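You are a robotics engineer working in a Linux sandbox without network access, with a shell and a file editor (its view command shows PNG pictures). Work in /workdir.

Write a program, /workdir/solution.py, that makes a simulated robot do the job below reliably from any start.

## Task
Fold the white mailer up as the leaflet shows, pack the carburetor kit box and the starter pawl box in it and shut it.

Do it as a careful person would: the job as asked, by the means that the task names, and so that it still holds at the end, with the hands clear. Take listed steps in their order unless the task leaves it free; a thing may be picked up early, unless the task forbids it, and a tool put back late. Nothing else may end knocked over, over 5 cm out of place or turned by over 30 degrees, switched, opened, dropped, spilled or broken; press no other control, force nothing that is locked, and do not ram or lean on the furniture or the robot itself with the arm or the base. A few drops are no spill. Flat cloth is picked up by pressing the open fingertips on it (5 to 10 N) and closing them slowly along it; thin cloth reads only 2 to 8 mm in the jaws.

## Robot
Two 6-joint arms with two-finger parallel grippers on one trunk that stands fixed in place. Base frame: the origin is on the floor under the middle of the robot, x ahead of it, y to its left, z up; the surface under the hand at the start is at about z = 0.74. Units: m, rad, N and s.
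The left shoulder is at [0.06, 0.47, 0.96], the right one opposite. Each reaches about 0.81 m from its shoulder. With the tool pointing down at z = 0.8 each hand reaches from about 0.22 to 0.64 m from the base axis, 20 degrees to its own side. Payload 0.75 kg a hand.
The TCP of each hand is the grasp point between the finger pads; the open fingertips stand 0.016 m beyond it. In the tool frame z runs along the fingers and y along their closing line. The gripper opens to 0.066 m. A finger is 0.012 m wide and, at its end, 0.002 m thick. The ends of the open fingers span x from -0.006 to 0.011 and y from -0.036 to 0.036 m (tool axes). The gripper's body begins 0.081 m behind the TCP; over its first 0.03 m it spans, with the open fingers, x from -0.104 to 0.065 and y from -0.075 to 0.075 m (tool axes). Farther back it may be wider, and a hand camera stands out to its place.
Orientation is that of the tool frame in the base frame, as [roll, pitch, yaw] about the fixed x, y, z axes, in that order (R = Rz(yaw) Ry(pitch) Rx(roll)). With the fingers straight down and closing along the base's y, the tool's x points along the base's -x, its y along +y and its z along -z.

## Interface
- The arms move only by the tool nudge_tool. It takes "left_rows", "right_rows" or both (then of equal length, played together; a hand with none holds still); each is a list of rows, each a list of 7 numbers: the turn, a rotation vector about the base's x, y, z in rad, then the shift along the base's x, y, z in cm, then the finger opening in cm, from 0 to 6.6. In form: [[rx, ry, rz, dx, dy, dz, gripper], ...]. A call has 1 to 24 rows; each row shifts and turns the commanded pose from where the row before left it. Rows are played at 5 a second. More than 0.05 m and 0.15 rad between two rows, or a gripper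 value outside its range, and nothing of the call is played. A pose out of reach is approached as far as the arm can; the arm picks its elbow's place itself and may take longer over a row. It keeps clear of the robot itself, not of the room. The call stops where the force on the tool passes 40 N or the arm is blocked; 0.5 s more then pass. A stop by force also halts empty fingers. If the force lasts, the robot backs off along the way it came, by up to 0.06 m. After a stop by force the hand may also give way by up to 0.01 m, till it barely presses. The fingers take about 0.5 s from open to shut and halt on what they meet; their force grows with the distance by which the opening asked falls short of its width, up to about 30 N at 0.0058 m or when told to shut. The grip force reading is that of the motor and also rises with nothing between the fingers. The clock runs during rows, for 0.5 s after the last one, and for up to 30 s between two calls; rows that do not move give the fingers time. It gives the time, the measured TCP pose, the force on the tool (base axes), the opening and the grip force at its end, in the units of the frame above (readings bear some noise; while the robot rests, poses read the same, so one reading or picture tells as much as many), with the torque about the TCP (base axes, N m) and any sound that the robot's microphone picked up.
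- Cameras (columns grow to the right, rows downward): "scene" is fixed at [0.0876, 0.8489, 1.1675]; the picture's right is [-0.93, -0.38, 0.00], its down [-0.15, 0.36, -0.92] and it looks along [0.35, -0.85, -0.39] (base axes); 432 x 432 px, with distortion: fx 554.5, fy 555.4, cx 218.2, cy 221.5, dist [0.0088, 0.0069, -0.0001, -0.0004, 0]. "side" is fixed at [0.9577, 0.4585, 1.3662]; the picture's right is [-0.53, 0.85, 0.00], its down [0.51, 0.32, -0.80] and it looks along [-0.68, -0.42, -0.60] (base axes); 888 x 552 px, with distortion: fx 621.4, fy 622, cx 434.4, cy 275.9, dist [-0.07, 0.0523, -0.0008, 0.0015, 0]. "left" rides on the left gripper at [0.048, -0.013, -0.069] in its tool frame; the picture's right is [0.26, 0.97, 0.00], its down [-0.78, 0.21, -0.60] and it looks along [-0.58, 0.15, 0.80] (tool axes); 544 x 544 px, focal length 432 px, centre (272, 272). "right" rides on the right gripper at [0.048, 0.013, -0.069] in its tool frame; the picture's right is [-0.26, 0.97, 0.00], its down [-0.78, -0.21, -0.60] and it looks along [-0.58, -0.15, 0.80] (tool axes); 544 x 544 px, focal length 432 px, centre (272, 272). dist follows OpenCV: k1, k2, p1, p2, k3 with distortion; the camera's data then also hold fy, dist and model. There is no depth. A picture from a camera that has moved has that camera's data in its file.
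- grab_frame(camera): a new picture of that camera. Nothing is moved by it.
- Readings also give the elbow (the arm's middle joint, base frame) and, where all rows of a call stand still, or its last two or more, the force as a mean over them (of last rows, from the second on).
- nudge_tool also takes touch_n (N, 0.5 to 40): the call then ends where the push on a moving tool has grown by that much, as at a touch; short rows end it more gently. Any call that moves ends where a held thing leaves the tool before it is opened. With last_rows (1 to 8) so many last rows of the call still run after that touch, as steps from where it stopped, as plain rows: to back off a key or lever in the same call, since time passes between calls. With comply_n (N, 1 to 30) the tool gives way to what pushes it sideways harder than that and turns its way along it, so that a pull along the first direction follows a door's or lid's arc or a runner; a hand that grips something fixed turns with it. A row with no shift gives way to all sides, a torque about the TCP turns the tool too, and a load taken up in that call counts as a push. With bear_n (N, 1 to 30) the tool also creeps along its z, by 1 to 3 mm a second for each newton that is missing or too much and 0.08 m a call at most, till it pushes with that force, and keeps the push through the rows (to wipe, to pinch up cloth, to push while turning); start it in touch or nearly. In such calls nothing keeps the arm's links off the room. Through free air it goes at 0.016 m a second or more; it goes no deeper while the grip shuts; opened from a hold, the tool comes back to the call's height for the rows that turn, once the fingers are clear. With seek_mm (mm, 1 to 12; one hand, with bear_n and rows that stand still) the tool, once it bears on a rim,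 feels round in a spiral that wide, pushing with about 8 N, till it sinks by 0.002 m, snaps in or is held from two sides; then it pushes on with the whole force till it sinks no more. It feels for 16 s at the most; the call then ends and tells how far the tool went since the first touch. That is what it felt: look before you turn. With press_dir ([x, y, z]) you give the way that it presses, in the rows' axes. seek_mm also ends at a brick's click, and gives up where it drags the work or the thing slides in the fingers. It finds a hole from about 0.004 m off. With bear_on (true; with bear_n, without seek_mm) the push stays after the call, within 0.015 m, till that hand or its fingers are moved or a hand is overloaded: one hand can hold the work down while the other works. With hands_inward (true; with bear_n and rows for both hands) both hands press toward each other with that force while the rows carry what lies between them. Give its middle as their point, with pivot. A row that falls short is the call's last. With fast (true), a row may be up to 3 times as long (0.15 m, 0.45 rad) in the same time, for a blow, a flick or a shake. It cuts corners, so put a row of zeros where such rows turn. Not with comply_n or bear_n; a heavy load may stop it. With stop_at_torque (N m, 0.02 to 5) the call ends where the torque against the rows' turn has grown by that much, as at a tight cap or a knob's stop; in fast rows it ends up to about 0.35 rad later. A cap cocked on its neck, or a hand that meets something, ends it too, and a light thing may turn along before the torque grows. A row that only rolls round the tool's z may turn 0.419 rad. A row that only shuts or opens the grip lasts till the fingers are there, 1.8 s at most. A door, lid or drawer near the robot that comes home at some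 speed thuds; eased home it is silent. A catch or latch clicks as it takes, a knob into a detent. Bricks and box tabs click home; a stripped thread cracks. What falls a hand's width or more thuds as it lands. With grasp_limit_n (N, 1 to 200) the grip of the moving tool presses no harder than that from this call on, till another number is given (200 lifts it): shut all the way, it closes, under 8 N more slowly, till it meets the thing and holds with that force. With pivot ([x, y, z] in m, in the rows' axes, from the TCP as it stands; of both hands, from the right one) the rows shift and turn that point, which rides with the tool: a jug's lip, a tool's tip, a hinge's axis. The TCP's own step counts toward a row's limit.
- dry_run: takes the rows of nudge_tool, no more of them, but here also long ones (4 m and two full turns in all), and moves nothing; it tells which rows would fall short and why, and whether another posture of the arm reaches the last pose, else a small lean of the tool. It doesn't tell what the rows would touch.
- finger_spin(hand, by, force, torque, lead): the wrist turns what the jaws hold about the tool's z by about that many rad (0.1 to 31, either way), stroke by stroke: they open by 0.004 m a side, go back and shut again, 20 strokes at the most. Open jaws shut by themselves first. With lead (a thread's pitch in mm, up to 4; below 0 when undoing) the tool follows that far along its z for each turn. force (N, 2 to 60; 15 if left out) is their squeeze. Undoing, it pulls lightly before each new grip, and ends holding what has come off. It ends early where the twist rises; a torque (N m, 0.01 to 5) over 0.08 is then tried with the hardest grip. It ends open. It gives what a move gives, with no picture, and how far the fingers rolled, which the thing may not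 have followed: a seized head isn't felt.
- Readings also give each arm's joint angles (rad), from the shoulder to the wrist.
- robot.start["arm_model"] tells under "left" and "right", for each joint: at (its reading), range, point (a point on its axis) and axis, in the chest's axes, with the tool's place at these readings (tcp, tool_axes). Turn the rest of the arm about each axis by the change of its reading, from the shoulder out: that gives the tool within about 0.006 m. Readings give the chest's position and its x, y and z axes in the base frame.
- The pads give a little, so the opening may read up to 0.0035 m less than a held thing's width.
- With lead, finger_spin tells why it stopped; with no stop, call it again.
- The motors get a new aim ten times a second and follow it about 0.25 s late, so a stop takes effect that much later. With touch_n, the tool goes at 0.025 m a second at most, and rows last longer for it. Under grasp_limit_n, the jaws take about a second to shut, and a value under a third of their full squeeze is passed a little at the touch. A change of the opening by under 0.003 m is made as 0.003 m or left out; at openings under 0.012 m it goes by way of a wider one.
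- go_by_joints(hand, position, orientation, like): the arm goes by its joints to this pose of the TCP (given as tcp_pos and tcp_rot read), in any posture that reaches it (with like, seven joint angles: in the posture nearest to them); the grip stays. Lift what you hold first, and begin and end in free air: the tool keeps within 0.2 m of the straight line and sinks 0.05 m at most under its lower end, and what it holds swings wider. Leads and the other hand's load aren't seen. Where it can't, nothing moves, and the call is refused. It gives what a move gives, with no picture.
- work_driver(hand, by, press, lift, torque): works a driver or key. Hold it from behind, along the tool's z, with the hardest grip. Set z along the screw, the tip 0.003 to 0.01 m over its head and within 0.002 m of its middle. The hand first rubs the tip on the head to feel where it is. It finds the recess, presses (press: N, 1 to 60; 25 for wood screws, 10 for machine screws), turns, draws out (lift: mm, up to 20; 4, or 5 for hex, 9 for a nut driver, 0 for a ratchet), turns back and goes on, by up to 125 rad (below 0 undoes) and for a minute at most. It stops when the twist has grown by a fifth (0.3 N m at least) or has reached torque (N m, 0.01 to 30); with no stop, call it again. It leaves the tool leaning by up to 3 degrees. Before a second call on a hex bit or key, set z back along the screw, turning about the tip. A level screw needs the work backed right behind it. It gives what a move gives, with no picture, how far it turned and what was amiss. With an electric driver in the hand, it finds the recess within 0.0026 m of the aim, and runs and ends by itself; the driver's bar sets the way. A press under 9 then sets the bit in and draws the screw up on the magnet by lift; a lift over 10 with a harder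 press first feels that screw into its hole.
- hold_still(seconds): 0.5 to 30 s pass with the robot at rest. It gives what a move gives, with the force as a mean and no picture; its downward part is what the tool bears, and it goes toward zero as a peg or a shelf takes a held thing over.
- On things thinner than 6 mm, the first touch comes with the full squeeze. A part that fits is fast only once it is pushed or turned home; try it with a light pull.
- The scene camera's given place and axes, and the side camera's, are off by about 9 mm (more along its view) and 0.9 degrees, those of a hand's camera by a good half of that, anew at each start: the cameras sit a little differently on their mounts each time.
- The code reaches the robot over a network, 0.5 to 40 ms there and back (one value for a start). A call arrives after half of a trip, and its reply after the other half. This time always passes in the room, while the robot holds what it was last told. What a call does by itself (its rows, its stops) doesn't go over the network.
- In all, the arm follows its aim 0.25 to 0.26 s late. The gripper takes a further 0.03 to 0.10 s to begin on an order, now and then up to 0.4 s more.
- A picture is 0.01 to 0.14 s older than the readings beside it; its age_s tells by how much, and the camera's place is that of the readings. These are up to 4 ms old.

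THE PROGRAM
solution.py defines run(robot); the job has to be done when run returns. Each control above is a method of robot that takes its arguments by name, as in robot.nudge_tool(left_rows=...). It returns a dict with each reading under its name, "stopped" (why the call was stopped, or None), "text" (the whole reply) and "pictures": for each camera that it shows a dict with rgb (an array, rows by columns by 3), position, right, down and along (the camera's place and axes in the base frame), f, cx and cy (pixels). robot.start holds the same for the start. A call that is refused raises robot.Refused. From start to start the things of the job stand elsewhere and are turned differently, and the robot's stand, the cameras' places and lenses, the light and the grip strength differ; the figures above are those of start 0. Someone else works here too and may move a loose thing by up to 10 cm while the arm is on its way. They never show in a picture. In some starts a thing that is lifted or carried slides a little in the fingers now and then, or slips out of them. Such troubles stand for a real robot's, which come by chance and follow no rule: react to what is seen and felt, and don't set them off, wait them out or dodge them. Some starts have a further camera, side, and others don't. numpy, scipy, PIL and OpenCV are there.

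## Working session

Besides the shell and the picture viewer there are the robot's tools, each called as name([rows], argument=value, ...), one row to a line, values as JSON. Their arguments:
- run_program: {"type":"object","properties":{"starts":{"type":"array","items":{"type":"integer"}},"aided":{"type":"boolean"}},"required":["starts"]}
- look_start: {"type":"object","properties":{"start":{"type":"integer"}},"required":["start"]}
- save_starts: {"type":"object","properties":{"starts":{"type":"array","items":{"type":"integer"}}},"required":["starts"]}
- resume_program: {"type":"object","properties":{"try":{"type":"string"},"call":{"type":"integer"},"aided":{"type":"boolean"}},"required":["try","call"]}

Start 0 reads:
t: 0.0
left_tcp_pos: [0.4454, 0.3537, 1.0149]
left_tcp_rot: [3.137, -0.02, 3.14]
left_wrist_force: [0.9, -0.4, 0.1]
left_torque: [0.02, 0.01, 0.02]
left_finger_gap: 0.066
left_grip_force: 0.0
left_joint angles: [0.293, 0.166, 0.0, 1.508, 0.0, 1.487, 0.29]
left_elbow: [0.1641, 0.439, 1.2459]
right_tcp_pos: [0.3511, -0.0176, 1.0187]
right_tcp_rot: [-3.121, -0.014, -3.133]
right_wrist_force: [-1.2, -1.1, 0.3]
right_torque: [0.06, -0.03, 0.0]
right_finger_gap: 0.066
right_grip_force: 0.0
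right_joint angles: [0.998, 0.813, 0.0, 0.435, 0.002, 1.92, 0.99]
right_elbow: [0.2001, -0.2519, 1.1231]
chest position: [-0.0, -0.0001, 0.9601]
chest axes: [[1.0, 0.0, 0.0], [0.0, 1.0, 0.0], [0.0, 0.0, 1.0]]
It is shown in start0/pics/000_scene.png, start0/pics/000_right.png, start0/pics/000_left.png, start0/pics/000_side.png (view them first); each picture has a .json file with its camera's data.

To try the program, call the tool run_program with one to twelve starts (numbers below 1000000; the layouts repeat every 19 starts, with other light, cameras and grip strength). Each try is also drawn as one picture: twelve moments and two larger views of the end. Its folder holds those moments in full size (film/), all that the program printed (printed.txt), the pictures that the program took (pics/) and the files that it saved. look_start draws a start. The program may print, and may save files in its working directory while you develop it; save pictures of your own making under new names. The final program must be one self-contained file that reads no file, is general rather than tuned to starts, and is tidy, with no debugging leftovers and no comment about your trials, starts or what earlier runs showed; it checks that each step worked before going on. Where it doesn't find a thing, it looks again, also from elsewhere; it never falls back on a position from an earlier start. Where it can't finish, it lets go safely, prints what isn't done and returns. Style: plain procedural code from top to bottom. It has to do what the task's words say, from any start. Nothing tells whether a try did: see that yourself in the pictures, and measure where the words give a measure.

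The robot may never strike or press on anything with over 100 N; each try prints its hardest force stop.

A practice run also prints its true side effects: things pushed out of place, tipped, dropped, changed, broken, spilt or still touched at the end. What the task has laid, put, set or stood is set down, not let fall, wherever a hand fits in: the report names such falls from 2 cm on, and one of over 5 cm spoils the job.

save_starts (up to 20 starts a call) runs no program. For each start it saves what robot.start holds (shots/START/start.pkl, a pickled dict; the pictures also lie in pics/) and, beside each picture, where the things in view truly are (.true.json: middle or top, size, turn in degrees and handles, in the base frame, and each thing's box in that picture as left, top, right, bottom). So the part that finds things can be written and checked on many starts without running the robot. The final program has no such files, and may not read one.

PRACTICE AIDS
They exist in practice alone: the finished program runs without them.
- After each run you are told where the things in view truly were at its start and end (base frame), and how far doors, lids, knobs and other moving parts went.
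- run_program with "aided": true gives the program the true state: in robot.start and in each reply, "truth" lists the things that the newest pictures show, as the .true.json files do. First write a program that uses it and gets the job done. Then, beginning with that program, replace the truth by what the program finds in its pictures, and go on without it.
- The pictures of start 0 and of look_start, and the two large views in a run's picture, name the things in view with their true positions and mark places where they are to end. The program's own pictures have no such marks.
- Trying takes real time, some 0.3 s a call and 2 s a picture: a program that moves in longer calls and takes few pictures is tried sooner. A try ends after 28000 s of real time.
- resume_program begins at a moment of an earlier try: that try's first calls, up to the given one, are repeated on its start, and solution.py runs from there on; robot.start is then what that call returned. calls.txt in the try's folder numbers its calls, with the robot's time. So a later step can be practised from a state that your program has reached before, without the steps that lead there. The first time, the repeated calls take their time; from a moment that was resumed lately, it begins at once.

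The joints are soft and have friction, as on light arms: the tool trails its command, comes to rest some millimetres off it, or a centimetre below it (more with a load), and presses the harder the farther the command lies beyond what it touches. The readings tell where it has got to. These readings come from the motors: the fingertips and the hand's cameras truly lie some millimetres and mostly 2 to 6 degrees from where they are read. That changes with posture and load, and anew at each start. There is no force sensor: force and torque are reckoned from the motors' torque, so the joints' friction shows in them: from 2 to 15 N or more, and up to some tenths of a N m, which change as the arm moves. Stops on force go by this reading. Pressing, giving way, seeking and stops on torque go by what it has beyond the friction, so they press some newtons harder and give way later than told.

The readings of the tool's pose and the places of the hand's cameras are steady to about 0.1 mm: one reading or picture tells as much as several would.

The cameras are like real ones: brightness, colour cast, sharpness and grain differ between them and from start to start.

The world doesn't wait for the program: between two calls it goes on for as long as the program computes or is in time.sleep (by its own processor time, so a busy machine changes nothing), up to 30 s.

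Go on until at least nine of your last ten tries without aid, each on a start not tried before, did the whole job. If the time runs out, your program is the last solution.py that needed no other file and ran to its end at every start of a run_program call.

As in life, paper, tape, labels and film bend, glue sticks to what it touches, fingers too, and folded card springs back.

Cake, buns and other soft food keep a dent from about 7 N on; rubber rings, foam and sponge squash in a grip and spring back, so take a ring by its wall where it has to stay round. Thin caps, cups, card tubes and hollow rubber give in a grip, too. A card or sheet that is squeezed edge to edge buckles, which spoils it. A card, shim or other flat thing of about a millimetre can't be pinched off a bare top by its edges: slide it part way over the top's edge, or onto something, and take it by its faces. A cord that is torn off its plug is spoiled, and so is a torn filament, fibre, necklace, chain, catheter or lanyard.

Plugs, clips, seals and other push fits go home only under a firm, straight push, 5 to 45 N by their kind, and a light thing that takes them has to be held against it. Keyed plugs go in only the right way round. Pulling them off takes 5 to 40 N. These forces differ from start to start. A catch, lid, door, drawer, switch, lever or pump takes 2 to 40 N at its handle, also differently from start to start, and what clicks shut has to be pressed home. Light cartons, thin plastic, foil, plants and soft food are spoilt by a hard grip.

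```bash
cd /workdir; ls -laR . | head -50; cat start0/pics/*.json | head -150; nproc; free -g; python3 -V; pip list 2>/dev/null
```

```text
.:
total 16
drwxr-xr-x  4 agent agent 4096 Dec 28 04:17 .
drwxr-xr-x 22 root  root  4096 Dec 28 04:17 ..
drwxr-xr-x  2 agent agent 4096 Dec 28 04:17 pics
drwxr-xr-x  3 agent agent 4096 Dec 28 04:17 start0

./pics:
total 8
drwxr-xr-x 2 agent agent 4096 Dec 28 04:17 .
drwxr-xr-x 4 agent agent 4096 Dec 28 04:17 ..

./start0:
total 12
drwxr-xr-x 3 agent agent 4096 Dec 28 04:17 .
drwxr-xr-x 4 agent agent 4096 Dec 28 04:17 ..
drwxr-xr-x 2 agent agent 4096 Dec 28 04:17 pics

./start0/pics:
total 1928
drwxr-xr-x 2 agent agent   4096 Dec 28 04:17 .
drwxr-xr-x 3 agent agent   4096 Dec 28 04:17 ..
-rw-r--r-- 1 agent agent    198 Jan  1  1970 000_left.json
-rw-r--r-- 1 agent agent 376628 Jan  1  1970 000_left.png
-rw-r--r-- 1 agent agent    199 Jan  1  1970 000_right.json
-rw-r--r-- 1 agent agent 439151 Jan  1  1970 000_right.png
-rw-r--r-- 1 agent agent    278 Jan  1  1970 000_scene.json
-rw-r--r-- 1 agent agent 311084 Jan  1  1970 000_scene.png
-rw-r--r-- 1 agent agent    275 Jan  1  1970 000_side.json
-rw-r--r-- 1 agent agent 815948 Jan  1  1970 000_side.png
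{"position": [0.3996, 0.3412, 1.0854], "right": [-0.2538, 0.9672, 0.0108], "down": [0.7876, 0.2001, 0.5827], "along": [0.5615, 0.1564, -0.8126], "f": 431.6, "cx": 272.0, "cy": 272.0, "age_s": 0.041}{"position": [0.3049, -0.0037, 1.088], "right": [0.2486, 0.9684, -0.0231], "down": [0.7856, -0.1876, 0.5895], "along": [0.5665, -0.1647, -0.8075], "f": 431.6, "cx": 272.0, "cy": 272.0, "age_s": 0.02}{"position": [0.0876, 0.8489, 1.1675], "right": [-0.9269, -0.3754, 0.0], "down": [-0.1458, 0.3599, -0.9215], "along": [0.3459, -0.8541, -0.3883], "f": 554.5, "cx": 218.2, "cy": 221.5, "fy": 555.4, "dist": [0.0088, 0.0069, -0.0001, -0.0004, 0], "model": "radial", "age_s": 0.062}{"position": [0.9577, 0.4585, 1.3662], "right": [-0.5309, 0.8474, 0.0], "down": [0.5087, 0.3187, -0.7997], "along": [-0.6777, -0.4246, -0.6003], "f": 621.4, "cx": 434.4, "cy": 275.9, "fy": 622.0, "dist": [-0.07, 0.0523, -0.0008, 0.0015, 0], "model": "radial", "age_s": 0.103}2
               total        used        free      shared  buff/cache   available
Mem:               3           0           3           0           0           3
Swap:              0           0           0
Python 3.13.15
```

View /workdir/start0/pics/000_scene.png

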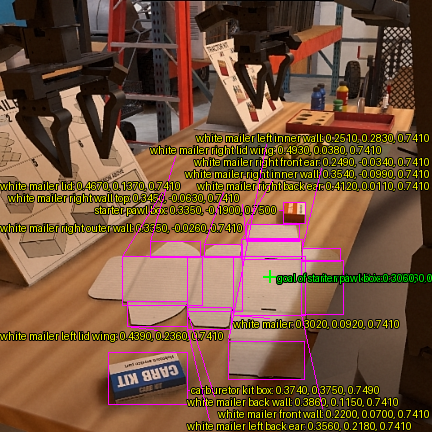

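View /workdir/start0/pics/000_side.png

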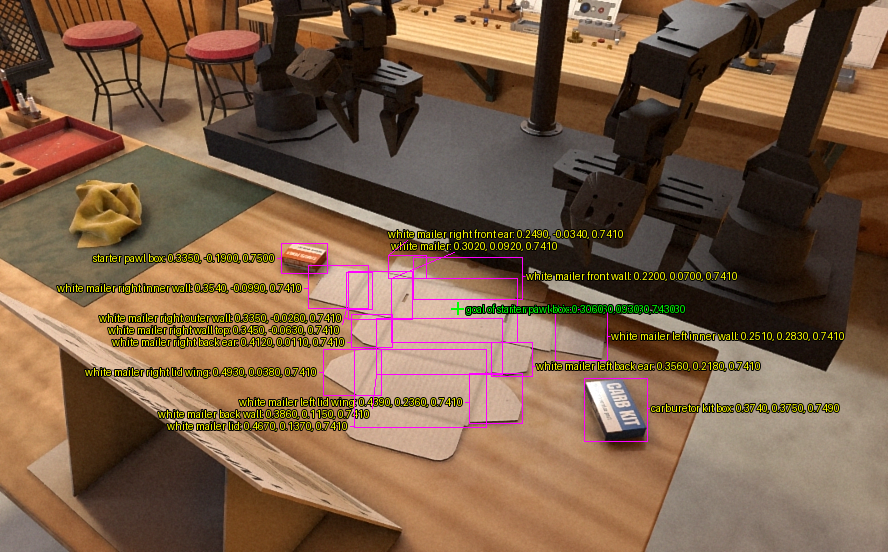

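View /workdir/start0/pics/000_left.png

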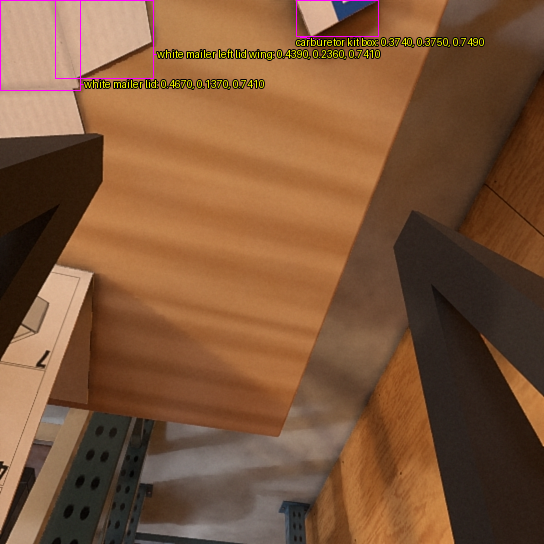

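View /workdir/start0/pics/000_right.png

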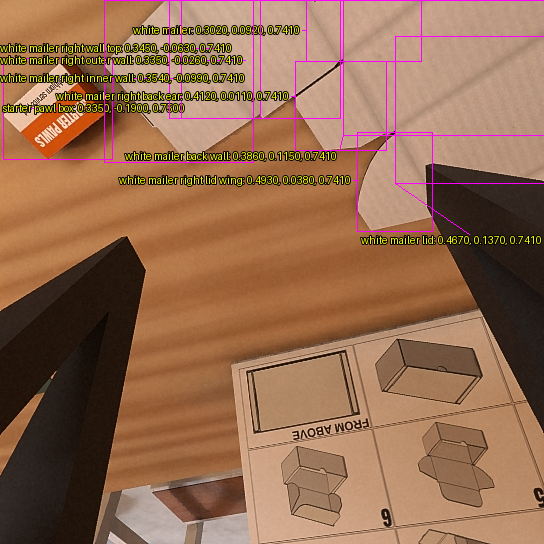

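save_starts(starts=[0,1,2,3,4,5,6,7,8,9,10,11,12,13,14,15,16,17,18])

```text
shots/0: start.pkl, pics/000_scene.true.json, pics/000_right.true.json, pics/000_left.true.json, pics/000_side.true.json
shots/1: start.pkl, pics/000_scene.true.json, pics/000_right.true.json, pics/000_left.true.json, pics/000_side.true.json
shots/2: start.pkl, pics/000_scene.true.json, pics/000_right.true.json, pics/000_left.true.json, pics/000_side.true.json
shots/3: start.pkl, pics/000_scene.true.json, pics/000_right.true.json, pics/000_left.true.json, pics/000_side.true.json
shots/4: start.pkl, pics/000_scene.true.json, pics/000_right.true.json, pics/000_left.true.json, pics/000_side.true.json
shots/5: start.pkl, pics/000_scene.true.json, pics/000_right.true.json, pics/000_left.true.json, pics/000_side.true.json
shots/6: start.pkl, pics/000_scene.true.json, pics/000_right.true.json, pics/000_left.true.json, pics/000_side.true.json
shots/7: start.pkl, pics/000_scene.true.json, pics/000_right.true.json, pics/000_left.true.json, pics/000_side.true.json
shots/8: start.pkl, pics/000_scene.true.json, pics/000_right.true.json, pics/000_left.true.json, pics/000_side.true.json
shots/9: start.pkl, pics/000_scene.true.json, pics/000_right.true.json, pics/000_left.true.json, pics/000_side.true.json
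shots/10: start.pkl, pics/000_scene.true.json, pics/000_right.true.json, pics/000_left.true.json, pics/000_side.true.json
shots/11: start.pkl, pics/000_scene.true.json, pics/000_right.true.json, pics/000_left.true.json, pics/000_side.true.json
shots/12: start.pkl, pics/000_scene.true.json, pics/000_right.true.json, pics/000_left.true.json, pics/000_side.true.json
shots/13: start.pkl, pics/000_scene.true.json, pics/000_right.true.json, pics/000_left.true.json, pics/000_side.true.json
shots/14: start.pkl, pics/000_scene.true.json, pics/000_right.true.json, pics/000_left.true.json, pics/000_side.true.json
shots/15: start.pkl, pics/000_scene.true.json, pics/000_right.true.json, pics/000_left.true.json, pics/000_side.true.json
shots/16: start.pkl, pics/000_scene.true.json, pics/000_right.true.json, pics/000_left.true.json, pics/000_side.true.json
shots/17: start.pkl, pics/000_scene.true.json, pics/000_right.true.json, pics/000_left.true.json, pics/000_side.true.json
shots/18: start.pkl, pics/000_scene.true.json, pics/000_right.true.json, pics/000_left.true.json, pics/000_side.true.json
```

```bash
cd /workdir; ls shots/0 shots/0/pics; python3 -c "
import json,pickle
d=json.load(open('shots/0/pics/000_side.true.json'))
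print(type(d))
for t in (d if isinstance(d,list) else d.items()): print(t)
s=pickle.load(open('shots/0/start.pkl','rb'))
for k,v in s.items():
    if k!='pictures': print(k,v)
for k,v in s['pictures'].items(): print(k,{a:b for a,b in v.items() if a!='rgb'})
"; python3 -c "
import numpy, scipy, cv2, PIL; print(numpy.__version__, scipy.__version__, cv2.__version__, PIL.__version__)
import importlib
for m in ['mujoco','matplotlib','torch','sklearn','skimage','numba']:
    try: importlib.import_module(m); print(m,'ok')
    except Exception as e: print(m,'no')
"; which gcc g++ cc
```

```text
shots/0:
pics
start.pkl

shots/0/pics:
000_left.json
000_left.png
000_left.true.json
000_right.json
000_right.png
000_right.true.json
000_scene.json
000_scene.png
000_scene.true.json
000_side.json
000_side.png
000_side.true.json
<class 'dict'>
('time_s', 0.0)
('things', [{'name': 'white mailer', 'centre': [0.302, 0.092, 0.741], 'size': [0.176, 0.103, 0.003], 'yaw': -75.0, 'tilt': 0, 'foot_top_z': [0.74, 0.743], 'box': [391, 278, 517, 342]}, {'name': 'carburetor kit box', 'centre': [0.374, 0.375, 0.749], 'size': [0.085, 0.052, 0.018], 'yaw': 40.0, 'tilt': 0, 'foot_top_z': [0.74, 0.758], 'box': [584, 378, 647, 441]}, {'name': 'white mailer inside', 'top': [0.306, 0.093, 0.743], 'size': [0.132, 0.076], 'yaw': -75.0}, {'name': 'starter pawl box', 'centre': [0.335, -0.19, 0.75], 'size': [0.065, 0.042, 0.02], 'yaw': -77.0, 'tilt': 0, 'foot_top_z': [0.74, 0.76], 'box': [281, 243, 327, 273]}, {'name': 'white mailer right outer wall', 'centre': [0.335, -0.026, 0.741], 'moves': 'turns', 'axis': [-0.96, -0.26, 0.0], 'pivot': [0.326, 0.007, 0.741], 'now': -0.0, 'shut_open': [90.0, 0.0], 'box': [348, 271, 412, 319]}, {'name': 'white mailer right wall top', 'centre': [0.345, -0.063, 0.741], 'moves': 'turns',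 'axis': [-0.96, -0.26, 0.0], 'pivot': [0.344, -0.06, 0.741], 'now': -0.0, 'shut_open': [90.0, 0.0], 'box': [346, 272, 372, 309]}, {'name': 'white mailer right back ear', 'centre': [0.412, 0.011, 0.741], 'handles': [[0.413, -0.007, 0.741]], 'moves': 'turns', 'axis': [-0.96, -0.26, 0.0], 'pivot': [0.408, 0.033, 0.741], 'now': 0.0, 'shut_open': [90.0, 0.0], 'box': [351, 314, 392, 347]}, {'name': 'white mailer right inner wall', 'centre': [0.354, -0.099, 0.741], 'handles': [[0.361, -0.124, 0.741]], 'moves': 'turns', 'axis': [-0.96, -0.26, 0.0], 'pivot': [0.346, -0.066, 0.741], 'now': -0.0, 'shut_open': [90.0, 0.0], 'box': [308, 265, 368, 308]}, {'name': 'white mailer right front ear', 'centre': [0.249, -0.034, 0.741], 'handles': [[0.257, -0.049, 0.741]], 'moves': 'turns', 'axis': [-0.96, -0.26, 0.0], 'pivot': [0.241, -0.012, 0.741], 'now': -0.0, 'shut_open': [90.0, 0.0], 'box': [388, 255, 426, 278]}, {'name': 'white mailer left lid wing', 'centre': [0.439, 0.236, 0.741], 'handles': [[0.441, 0.264, 0.741]], 'moves': 'turns', 'axis': [0.96, 0.26, 0.0], 'pivot': [0.445, 0.211, 0.741], 'now': 0.0, 'shut_open': [90.0, 0.0], 'box': [469, 373, 522, 423]}, {'name': 'white mailer back wall', 'centre': [0.386, 0.115, 0.741], 'moves': 'turns', 'axis': [0.26, -0.96, 0.0], 'pivot': [0.352, 0.106, 0.741], 'now': -0.0, 'shut_open': [90.0, 0.0], 'box': [376, 318, 502, 374]}, {'name': 'white mailer right lid wing', 'centre': [0.493, 0.038, 0.741], 'handles': [[0.509, 0.015, 0.741]], 'moves': 'turns', 'axis': [-0.96, -0.26, 0.0], 'pivot': [0.486, 0.062, 0.741], 'now': 0.0, 'shut_open': [90.0, 0.0], 'box': [323, 349, 381, 395]}, {'name': 'white mailer front wall', 'centre': [0.22, 0.07, 0.741], 'moves': 'turns', 'axis': [-0.26, 0.96, 0.0], 'pivot': [0.253, 0.079, 0.741], 'now': 0.0, 'shut_open':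 [90.0, 0.0], 'box': [413, 257, 522, 299]}, {'name': 'white mailer left back ear', 'centre': [0.356, 0.218, 0.741], 'handles': [[0.348, 0.234, 0.741]], 'moves': 'turns', 'axis': [0.96, 0.26, 0.0], 'pivot': [0.364, 0.197, 0.741], 'now': 0.0, 'shut_open': [90.0, 0.0], 'box': [491, 342, 532, 376]}, {'name': 'white mailer lid', 'centre': [0.467, 0.137, 0.741], 'moves': 'turns', 'axis': [0.26, -0.96, 0.0], 'pivot': [0.419, 0.124, 0.741], 'now': -0.0, 'shut_open': [90.0, 0.0], 'box': [354, 349, 486, 427]}, {'name': 'white mailer left inner wall', 'centre': [0.251, 0.283, 0.741], 'handles': [[0.244, 0.309, 0.741]], 'moves': 'turns', 'axis': [0.96, 0.26, 0.0], 'pivot': [0.259, 0.251, 0.741], 'now': -0.0, 'shut_open': [90.0, 0.0], 'box': [555, 309, 607, 360]}])
stopped None
text t: 0.0
left_tcp_pos: [0.4454, 0.3537, 1.0149]
left_tcp_rot: [3.137, -0.02, 3.14]
left_wrist_force: [0.9, -0.4, 0.1]
left_torque: [0.02, 0.01, 0.02]
left_finger_gap: 0.066
left_grip_force: 0.0
left_joint angles: [0.293, 0.166, 0.0, 1.508, 0.0, 1.487, 0.29]
left_elbow: [0.1641, 0.439, 1.2459]
right_tcp_pos: [0.3511, -0.0176, 1.0187]
right_tcp_rot: [-3.121, -0.014, -3.133]
right_wrist_force: [-1.2, -1.1, 0.3]
right_torque: [0.06, -0.03, 0.0]
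right_finger_gap: 0.066
right_grip_force: 0.0
right_joint angles: [0.998, 0.813, 0.0, 0.435, 0.002, 1.92, 0.99]
right_elbow: [0.2001, -0.2519, 1.1231]
chest position: [-0.0, -0.0001, 0.9601]
chest axes: [[1.0, 0.0, 0.0], [0.0, 1.0, 0.0], [0.0, 0.0, 1.0]]
t 0.0
left_tcp_pos [0.4454, 0.3537, 1.0149]
left_tcp_rot [3.137, -0.02, 3.14]
left_wrist_force [0.9, -0.4, 0.1]
left_torque [0.02, 0.01, 0.02]
left_finger_gap 0.066
left_grip_force 0.0
left_joint angles [0.293, 0.166, 0.0, 1.508, 0.0, 1.487, 0.29]
left_elbow [0.1641, 0.439, 1.2459]
right_tcp_pos [0.3511, -0.0176, 1.0187]
right_tcp_rot [-3.121, -0.014, -3.133]
right_wrist_force [-1.2, -1.1, 0.3]
right_torque [0.06, -0.03, 0.0]
right_finger_gap 0.066
right_grip_force 0.0
right_joint angles [0.998, 0.813, 0.0, 0.435, 0.002, 1.92, 0.99]
right_elbow [0.2001, -0.2519, 1.1231]
chest position [-0.0, -0.0001, 0.9601]
chest axes [[1.0, 0.0, 0.0], [0.0, 1.0, 0.0], [0.0, 0.0, 1.0]]
arm_model {'left': {'at': [0.29252, 0.16668, 0.0, 1.50866, 0.00052, 1.48772, 0.29042], 'range': [[-3.05433, 3.05433], [-1.81514, 1.22173], [0.0, 0.0], [0.03491, 3.10669], [-3.05433, 3.05433], [-1.8326, 2.19911], [-3.05433, 3.05433]], 'point': [[0.06, 0.47, -0.048], [0.06, 0.47, 0.0], [0.06, 0.47, 0.0], [0.1639, 0.4387, 0.286], [0.3543, 0.3813, 0.2651], [0.4495, 0.3527, 0.2547], [0.4474, 0.3533, 0.15]], 'axis': [[0.0, 0.0, -1.0], [0.2884, 0.9575, 0.0], [0.0, 0.0, 0.0], [0.2884, 0.9575, 0.0], [-0.9523, 0.2868, 0.1043], [0.2884, 0.9575, -0.0005], [0.0206, -0.0056, 0.9998]], 'slides': [False, False, False, False, False, False, False], 'tcp': [0.4455, 0.3538, 0.055], 'tool_axes': [[-0.9998, 0.0013, 0.0198], [0.0014, 1.0, 0.0056], [-0.0198, 0.0056, -0.9998]]}, 'right': {'at': [0.99833, 0.81263, 0.0, 0.43494, 0.00175, 1.91986, 0.99013], 'range': [[-3.05433, 3.05433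], [-1.81514, 1.22173], [0.0, 0.0], [0.03491, 3.10669], [-3.05433, 3.05433], [-1.8326, 2.19911], [-3.05433, 3.05433]], 'point': [[0.06, -0.47, -0.0481], [0.06, -0.47, 0.0], [0.06, -0.47, 0.0], [0.2002, -0.2525, 0.163], [0.3029, -0.0931, 0.2266], [0.3542, -0.0134, 0.2583], [0.3526, -0.0155, 0.1536]], 'axis': [[0.0, 0.0, 1.0], [-0.8406, 0.5417, 0.0], [0.0, 0.0, 0.0], [-0.8406, 0.5417, 0.0], [0.5136, 0.7971, 0.3177], [-0.8409, 0.5412, 0.0017], [-0.0154, -0.0208, -0.9997]], 'slides': [False, False, False, False, False, False, False], 'tcp': [0.3512, -0.0175, 0.0587], 'tool_axes': [[-0.9999, -0.0079, 0.0148], [-0.0082, 0.9998, -0.0207], [-0.0146, -0.0208, -0.9997]]}}
scene {'position': array([0.0876, 0.8489, 1.1675]), 'right': array([-0.9269, -0.3754,  0.    ]), 'down': array([-0.1458,  0.3599, -0.9215]), 'along': array([ 0.3459, -0.8541, -0.3883]), 'f': 554.5, 'cx': 218.2, 'cy': 221.5, 'fy': 555.4, 'dist': array([ 0.0088,  0.0069, -0.0001, -0.0004,  0.    ]), 'model': 'radial', 'age_s': 0.062}
right {'position': array([ 0.3049, -0.0037,  1.088 ]), 'right': array([ 0.2486,  0.9684, -0.0231]), 'down': array([ 0.7856, -0.1876,  0.5895]), 'along': array([ 0.5665, -0.1647, -0.8075]), 'f': 431.6, 'cx': 272.0, 'cy': 272.0, 'age_s': 0.02}
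left {'position': array([0.3996, 0.3412, 1.0854]), 'right': array([-0.2538,  0.9672,  0.0108]), 'down': array([0.7876, 0.2001, 0.5827]), 'along': array([ 0.5615,  0.1564, -0.8126]), 'f': 431.6, 'cx': 272.0, 'cy': 272.0, 'age_s': 0.041}
side {'position': array([0.9577, 0.4585, 1.3662]), 'right': array([-0.5309,  0.8474,  0.    ]), 'down': array([ 0.5087,  0.3187, -0.7997]), 'along': array([-0.6777, -0.4246, -0.6003]), 'f': 621.4, 'cx': 434.4, 'cy': 275.9, 'fy': 622.0, 'dist': array([-0.07  ,  0.0523, -0.0008,  0.0015,  0.    ]), 'model': 'radial', 'age_s': 0.103}
2.3.5 1.16.1 4.12.0 12.3.0
mujoco ok
matplotlib no
torch no
sklearn no
skimage no
numba nowhich: no gcc in (/usr/local/sbin:/usr/local/bin:/usr/sbin:/usr/bin:/sbin:/bin)
which: no g++ in (/usr/local/sbin:/usr/local/bin:/usr/sbin:/usr/bin:/sbin:/bin)
which: no cc in (/usr/local/sbin:/usr/local/bin:/usr/sbin:/usr/bin:/sbin:/bin)
```

```bash
cd /workdir; python3 -c "
import json,pickle,glob
for i in range(19):
    th={}
    for f in glob.glob(f'shots/{i}/pics/*.true.json'):
        for t in json.load(open(f))['things']: th[t['name']]=t
    s=pickle.load(open(f'shots/{i}/start.pkl','rb'))
    print(i, list(s['pictures']), s['pictures']['scene']['position'], s['left_tcp_pos'], s['right_tcp_pos'], s['chest position'])
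    for n,t in th.items():
        if 'size' in t: print('    ',n,t.get('centre',t.get('top')),t['size'],t['yaw'])
"
python3 -c "
import cv2,numpy as np
for cam in ['scene','side']:
    ims=[]
    for i in range(19):
        im=cv2.imread(f'/workdir/shots/{i}/pics/000_{cam}.png')
        if im is None: continue
        h=432 if cam=='scene' else 330
        im=cv2.resize(im,(432 if cam=='scene' else 530,h))
        cv2.putText(im,str(i),(5,25),0,1,(0,255,0),2)
        ims.append(im)
    n=5 if cam=='scene' else 4
    while len(ims)%n: ims.append(np.zeros_like(ims[0]))
    cv2.imwrite(f'/workdir/pics/all_{cam}.png',np.vstack([np.hstack(ims[j:j+n]) for j in range(0,len(ims),n)]))
"
```

```text
0 ['scene', 'right', 'left', 'side'] [0.0876 0.8489 1.1675] [0.4454, 0.3537, 1.0149] [0.3511, -0.0176, 1.0187] [-0.0, -0.0001, 0.9601]
     white mailer [0.302, 0.092, 0.741] [0.176, 0.103, 0.003] -75.0
     carburetor kit box [0.374, 0.375, 0.749] [0.085, 0.052, 0.018] 40.0
     white mailer inside [0.306, 0.093, 0.743] [0.132, 0.076] -75.0
     starter pawl box [0.335, -0.19, 0.75] [0.065, 0.042, 0.02] -77.0
1 ['scene', 'right', 'left', 'side'] [0.0818 0.7105 1.1489] [0.3988, 0.1222, 0.9636] [0.4257, -0.2365, 0.9653] [0.0001, -0.0001, 0.9597]
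     white mailer [0.363, -0.087, 0.741] [0.176, 0.103, 0.003] -108.0
     carburetor kit box [0.431, 0.238, 0.749] [0.085, 0.052, 0.018] 173.0
     white mailer inside [0.366, -0.088, 0.743] [0.132, 0.076] -108.0
     starter pawl box [0.581, -0.306, 0.75] [0.065, 0.042, 0.02] -151.0
2 ['scene', 'right', 'left', 'side'] [ 0.1976 -0.808   1.2562] [0.3719, 0.1912, 0.9909] [0.3341, -0.1121, 1.0049] [0.0001, -0.0001, 0.96]
     white mailer [0.374, 0.073, 0.741] [0.176, 0.103, 0.003] -55.0
     carburetor kit box [0.294, 0.374, 0.749] [0.085, 0.052, 0.018] -50.0
     white mailer inside [0.377, 0.075, 0.743] [0.132, 0.076] -55.0
     starter pawl box [0.336, -0.328, 0.75] [0.065, 0.042, 0.02] 4.0
3 ['scene', 'right', 'left', 'side'] [0.0697 0.8436 1.1988] [0.364, 0.2809, 1.0032] [0.2814, -0.0652, 1.0554] [0.0, 0.0001, 0.9598]
     white mailer [0.332, 0.044, 0.741] [0.176, 0.103, 0.003] -57.0
     carburetor kit box [0.3, 0.362, 0.749] [0.085, 0.052, 0.018] -120.0
     white mailer inside [0.335, 0.046, 0.743] [0.132, 0.076] -57.0
     starter pawl box [0.444, -0.213, 0.75] [0.065, 0.042, 0.02] -9.0
4 ['scene', 'right', 'left', 'side'] [ 0.6999 -0.7684  1.1315] [0.3488, 0.054, 0.9995] [0.3697, -0.2879, 0.9723] [0.0002, 0.0, 0.9602]
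     white mailer [0.271, -0.044, 0.741] [0.176, 0.103, 0.003] -69.0
     carburetor kit box [0.366, 0.217, 0.749] [0.085, 0.052, 0.018] -21.0
     white mailer inside [0.275, -0.043, 0.743] [0.132, 0.076] -69.0
     starter pawl box [0.389, -0.343, 0.75] [0.065, 0.042, 0.02] 124.0
5 ['scene', 'right', 'left', 'side'] [ 0.2915 -0.666   1.0448] [0.3672, 0.353, 1.0383] [0.2847, 0.0306, 0.9423] [-0.0002, -0.0, 0.9598]
     white mailer [0.426, 0.198, 0.741] [0.176, 0.103, 0.003] 147.0
     carburetor kit box [0.282, 0.423, 0.749] [0.085, 0.052, 0.018] -74.0
     white mailer inside [0.424, 0.195, 0.743] [0.132, 0.076] 147.0
     starter pawl box [0.509, -0.082, 0.75] [0.065, 0.042, 0.02] 118.0
6 ['scene', 'right', 'left', 'side'] [ 0.59   -0.8897  1.1615] [0.3494, 0.0454, 0.9913] [0.3059, -0.1776, 1.0725] [-0.0001, 0.0, 0.96]
     white mailer [0.323, -0.059, 0.741] [0.176, 0.103, 0.003] -63.0
     carburetor kit box [0.318, 0.264, 0.749] [0.085, 0.052, 0.018] 113.0
     white mailer inside [0.326, -0.057, 0.743] [0.132, 0.076] -63.0
     starter pawl box [0.304, -0.409, 0.75] [0.065, 0.042, 0.02] 29.0
7 ['scene', 'right', 'left', 'side'] [ 0.0471 -0.9459  1.1577] [0.3475, 0.0598, 1.0018] [0.4562, -0.358, 0.9998] [0.0, -0.0001, 0.9601]
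     white mailer [0.417, -0.14, 0.741] [0.176, 0.103, 0.003] -111.0
     carburetor kit box [0.406, 0.218, 0.749] [0.085, 0.052, 0.018] 97.0
     white mailer inside [0.421, -0.141, 0.743] [0.132, 0.076] -111.0
     starter pawl box [0.347, -0.477, 0.75] [0.065, 0.042, 0.02] -130.0
8 ['scene', 'right', 'left', 'side'] [ 0.1601 -0.6905  1.1547] [0.3812, 0.3241, 1.0275] [0.2865, -0.0052, 0.9419] [-0.0, -0.0001, 0.96]
     white mailer [0.337, 0.106, 0.741] [0.176, 0.103, 0.003] -97.0
     carburetor kit box [0.318, 0.437, 0.749] [0.085, 0.052, 0.018] -125.0
     white mailer inside [0.341, 0.105, 0.743] [0.132, 0.076] -97.0
     starter pawl box [0.359, -0.214, 0.75] [0.065, 0.042, 0.02] 37.0
9 ['scene', 'right', 'left', 'side'] [ 0.3019 -0.8138  1.2124] [0.3961, 0.1296, 0.9654] [0.3453, -0.2359, 1.0664] [-0.0, 0.0, 0.96]
     white mailer [0.355, -0.043, 0.741] [0.176, 0.103, 0.003] -107.0
     carburetor kit box [0.31, 0.188, 0.749] [0.085, 0.052, 0.018] 53.0
     white mailer inside [0.359, -0.044, 0.743] [0.132, 0.076] -107.0
     starter pawl box [0.446, -0.242, 0.75] [0.065, 0.042, 0.02] -144.0
10 ['scene', 'right', 'left', 'side'] [ 0.1205 -0.7183  1.0675] [0.4501, 0.3448, 1.0082] [0.2791, -0.072, 1.0389] [0.0001, 0.0, 0.9601]
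     white mailer [0.401, 0.081, 0.741] [0.176, 0.103, 0.003] -57.0
     carburetor kit box [0.393, 0.339, 0.749] [0.085, 0.052, 0.018] -95.0
     white mailer inside [0.404, 0.084, 0.743] [0.132, 0.076] -57.0
     starter pawl box [0.29, -0.161, 0.75] [0.065, 0.042, 0.02] 96.0
11 ['scene', 'right', 'left', 'side'] [0.1816 0.7454 1.2285] [0.2725, 0.0981, 1.0679] [0.4468, -0.3278, 1.0046] [0.0002, 0.0001, 0.9598]
     white mailer [0.328, -0.046, 0.741] [0.176, 0.103, 0.003] -61.0
     carburetor kit box [0.357, 0.253, 0.749] [0.085, 0.052, 0.018] -94.0
     white mailer inside [0.332, -0.045, 0.743] [0.132, 0.076] -61.0
     starter pawl box [0.298, -0.362, 0.75] [0.065, 0.042, 0.02] -132.0
12 ['scene', 'right', 'left', 'side'] [0.258  0.7313 1.1909] [0.3484, 0.0559, 0.9933] [0.3746, -0.2678, 1.02] [-0.0001, 0.0, 0.9602]
     white mailer [0.237, -0.076, 0.741] [0.176, 0.103, 0.003] -80.0
     carburetor kit box [0.304, 0.222, 0.749] [0.085, 0.052, 0.018] 136.0
     white mailer inside [0.241, -0.076, 0.743] [0.132, 0.076] -80.0
     starter pawl box [0.353, -0.355, 0.75] [0.065, 0.042, 0.02] 171.0
13 ['scene', 'right', 'left', 'side'] [0.0537 0.7237 1.2322] [0.3455, 0.0726, 0.9766] [0.3081, -0.173, 1.0613] [-0.0001, -0.0001, 0.9599]
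     white mailer [0.381, -0.11, 0.741] [0.176, 0.103, 0.003] -115.0
     carburetor kit box [0.361, 0.282, 0.749] [0.085, 0.052, 0.018] -26.0
     white mailer inside [0.384, -0.112, 0.743] [0.132, 0.076] -115.0
     starter pawl box [0.402, -0.329, 0.75] [0.065, 0.042, 0.02] -90.0
14 ['scene', 'right', 'left', 'side'] [ 0.151  -0.7327  1.1943] [0.4022, 0.2954, 1.0075] [0.2785, -0.0749, 1.0593] [-0.0003, 0.0001, 0.96]
     white mailer [0.413, 0.094, 0.741] [0.176, 0.103, 0.003] 152.0
     carburetor kit box [0.347, 0.374, 0.749] [0.085, 0.052, 0.018] -75.0
     white mailer inside [0.411, 0.09, 0.743] [0.132, 0.076] 152.0
     starter pawl box [0.367, -0.269, 0.75] [0.065, 0.042, 0.02] 48.0
15 ['scene', 'right', 'left', 'side'] [ 0.2906 -0.9287  1.0641] [0.3252, 0.1388, 1.0479] [0.3786, -0.1746, 1.0002] [0.0, -0.0, 0.9599]
     white mailer [0.347, -0.027, 0.741] [0.176, 0.103, 0.003] -86.0
     carburetor kit box [0.329, 0.338, 0.749] [0.085, 0.052, 0.018] 42.0
     white mailer inside [0.351, -0.026, 0.743] [0.132, 0.076] -86.0
     starter pawl box [0.292, -0.367, 0.75] [0.065, 0.042, 0.02] -39.0
16 ['scene', 'right', 'left', 'side'] [0.0521 0.7476 1.2012] [0.317, 0.1573, 1.0445] [0.3317, -0.1197, 1.0472] [0.0, 0.0001, 0.9603]
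     white mailer [0.307, 0.005, 0.741] [0.176, 0.103, 0.003] -117.0
     carburetor kit box [0.376, 0.293, 0.749] [0.085, 0.052, 0.018] 94.0
     white mailer inside [0.31, 0.003, 0.743] [0.132, 0.076] -117.0
     starter pawl box [0.339, -0.313, 0.75] [0.065, 0.042, 0.02] 2.0
17 ['scene', 'right', 'left', 'side'] [ 0.0431 -1.153   1.2517] [0.3486, 0.0544, 0.9756] [0.3469, -0.2328, 0.9966] [0.0001, -0.0001, 0.96]
     white mailer [0.346, -0.11, 0.741] [0.176, 0.103, 0.003] -99.0
     carburetor kit box [0.339, 0.269, 0.749] [0.085, 0.052, 0.018] 25.0
     white mailer inside [0.35, -0.11, 0.743] [0.132, 0.076] -99.0
     starter pawl box [0.465, -0.356, 0.75] [0.065, 0.042, 0.02] -77.0
18 ['scene', 'right', 'left', 'side'] [ 0.3468 -0.9226  1.1703] [0.3268, 0.1359, 1.0545] [0.3645, -0.2043, 1.0302] [0.0001, 0.0001, 0.96]
     white mailer [0.419, -0.001, 0.741] [0.176, 0.103, 0.003] 139.0
     carburetor kit box [0.368, 0.304, 0.749] [0.085, 0.052, 0.018] -136.0
     white mailer inside [0.416, -0.005, 0.743] [0.132, 0.076] 139.0
     starter pawl box [0.395, -0.408, 0.75] [0.065, 0.042, 0.02] -46.0
```

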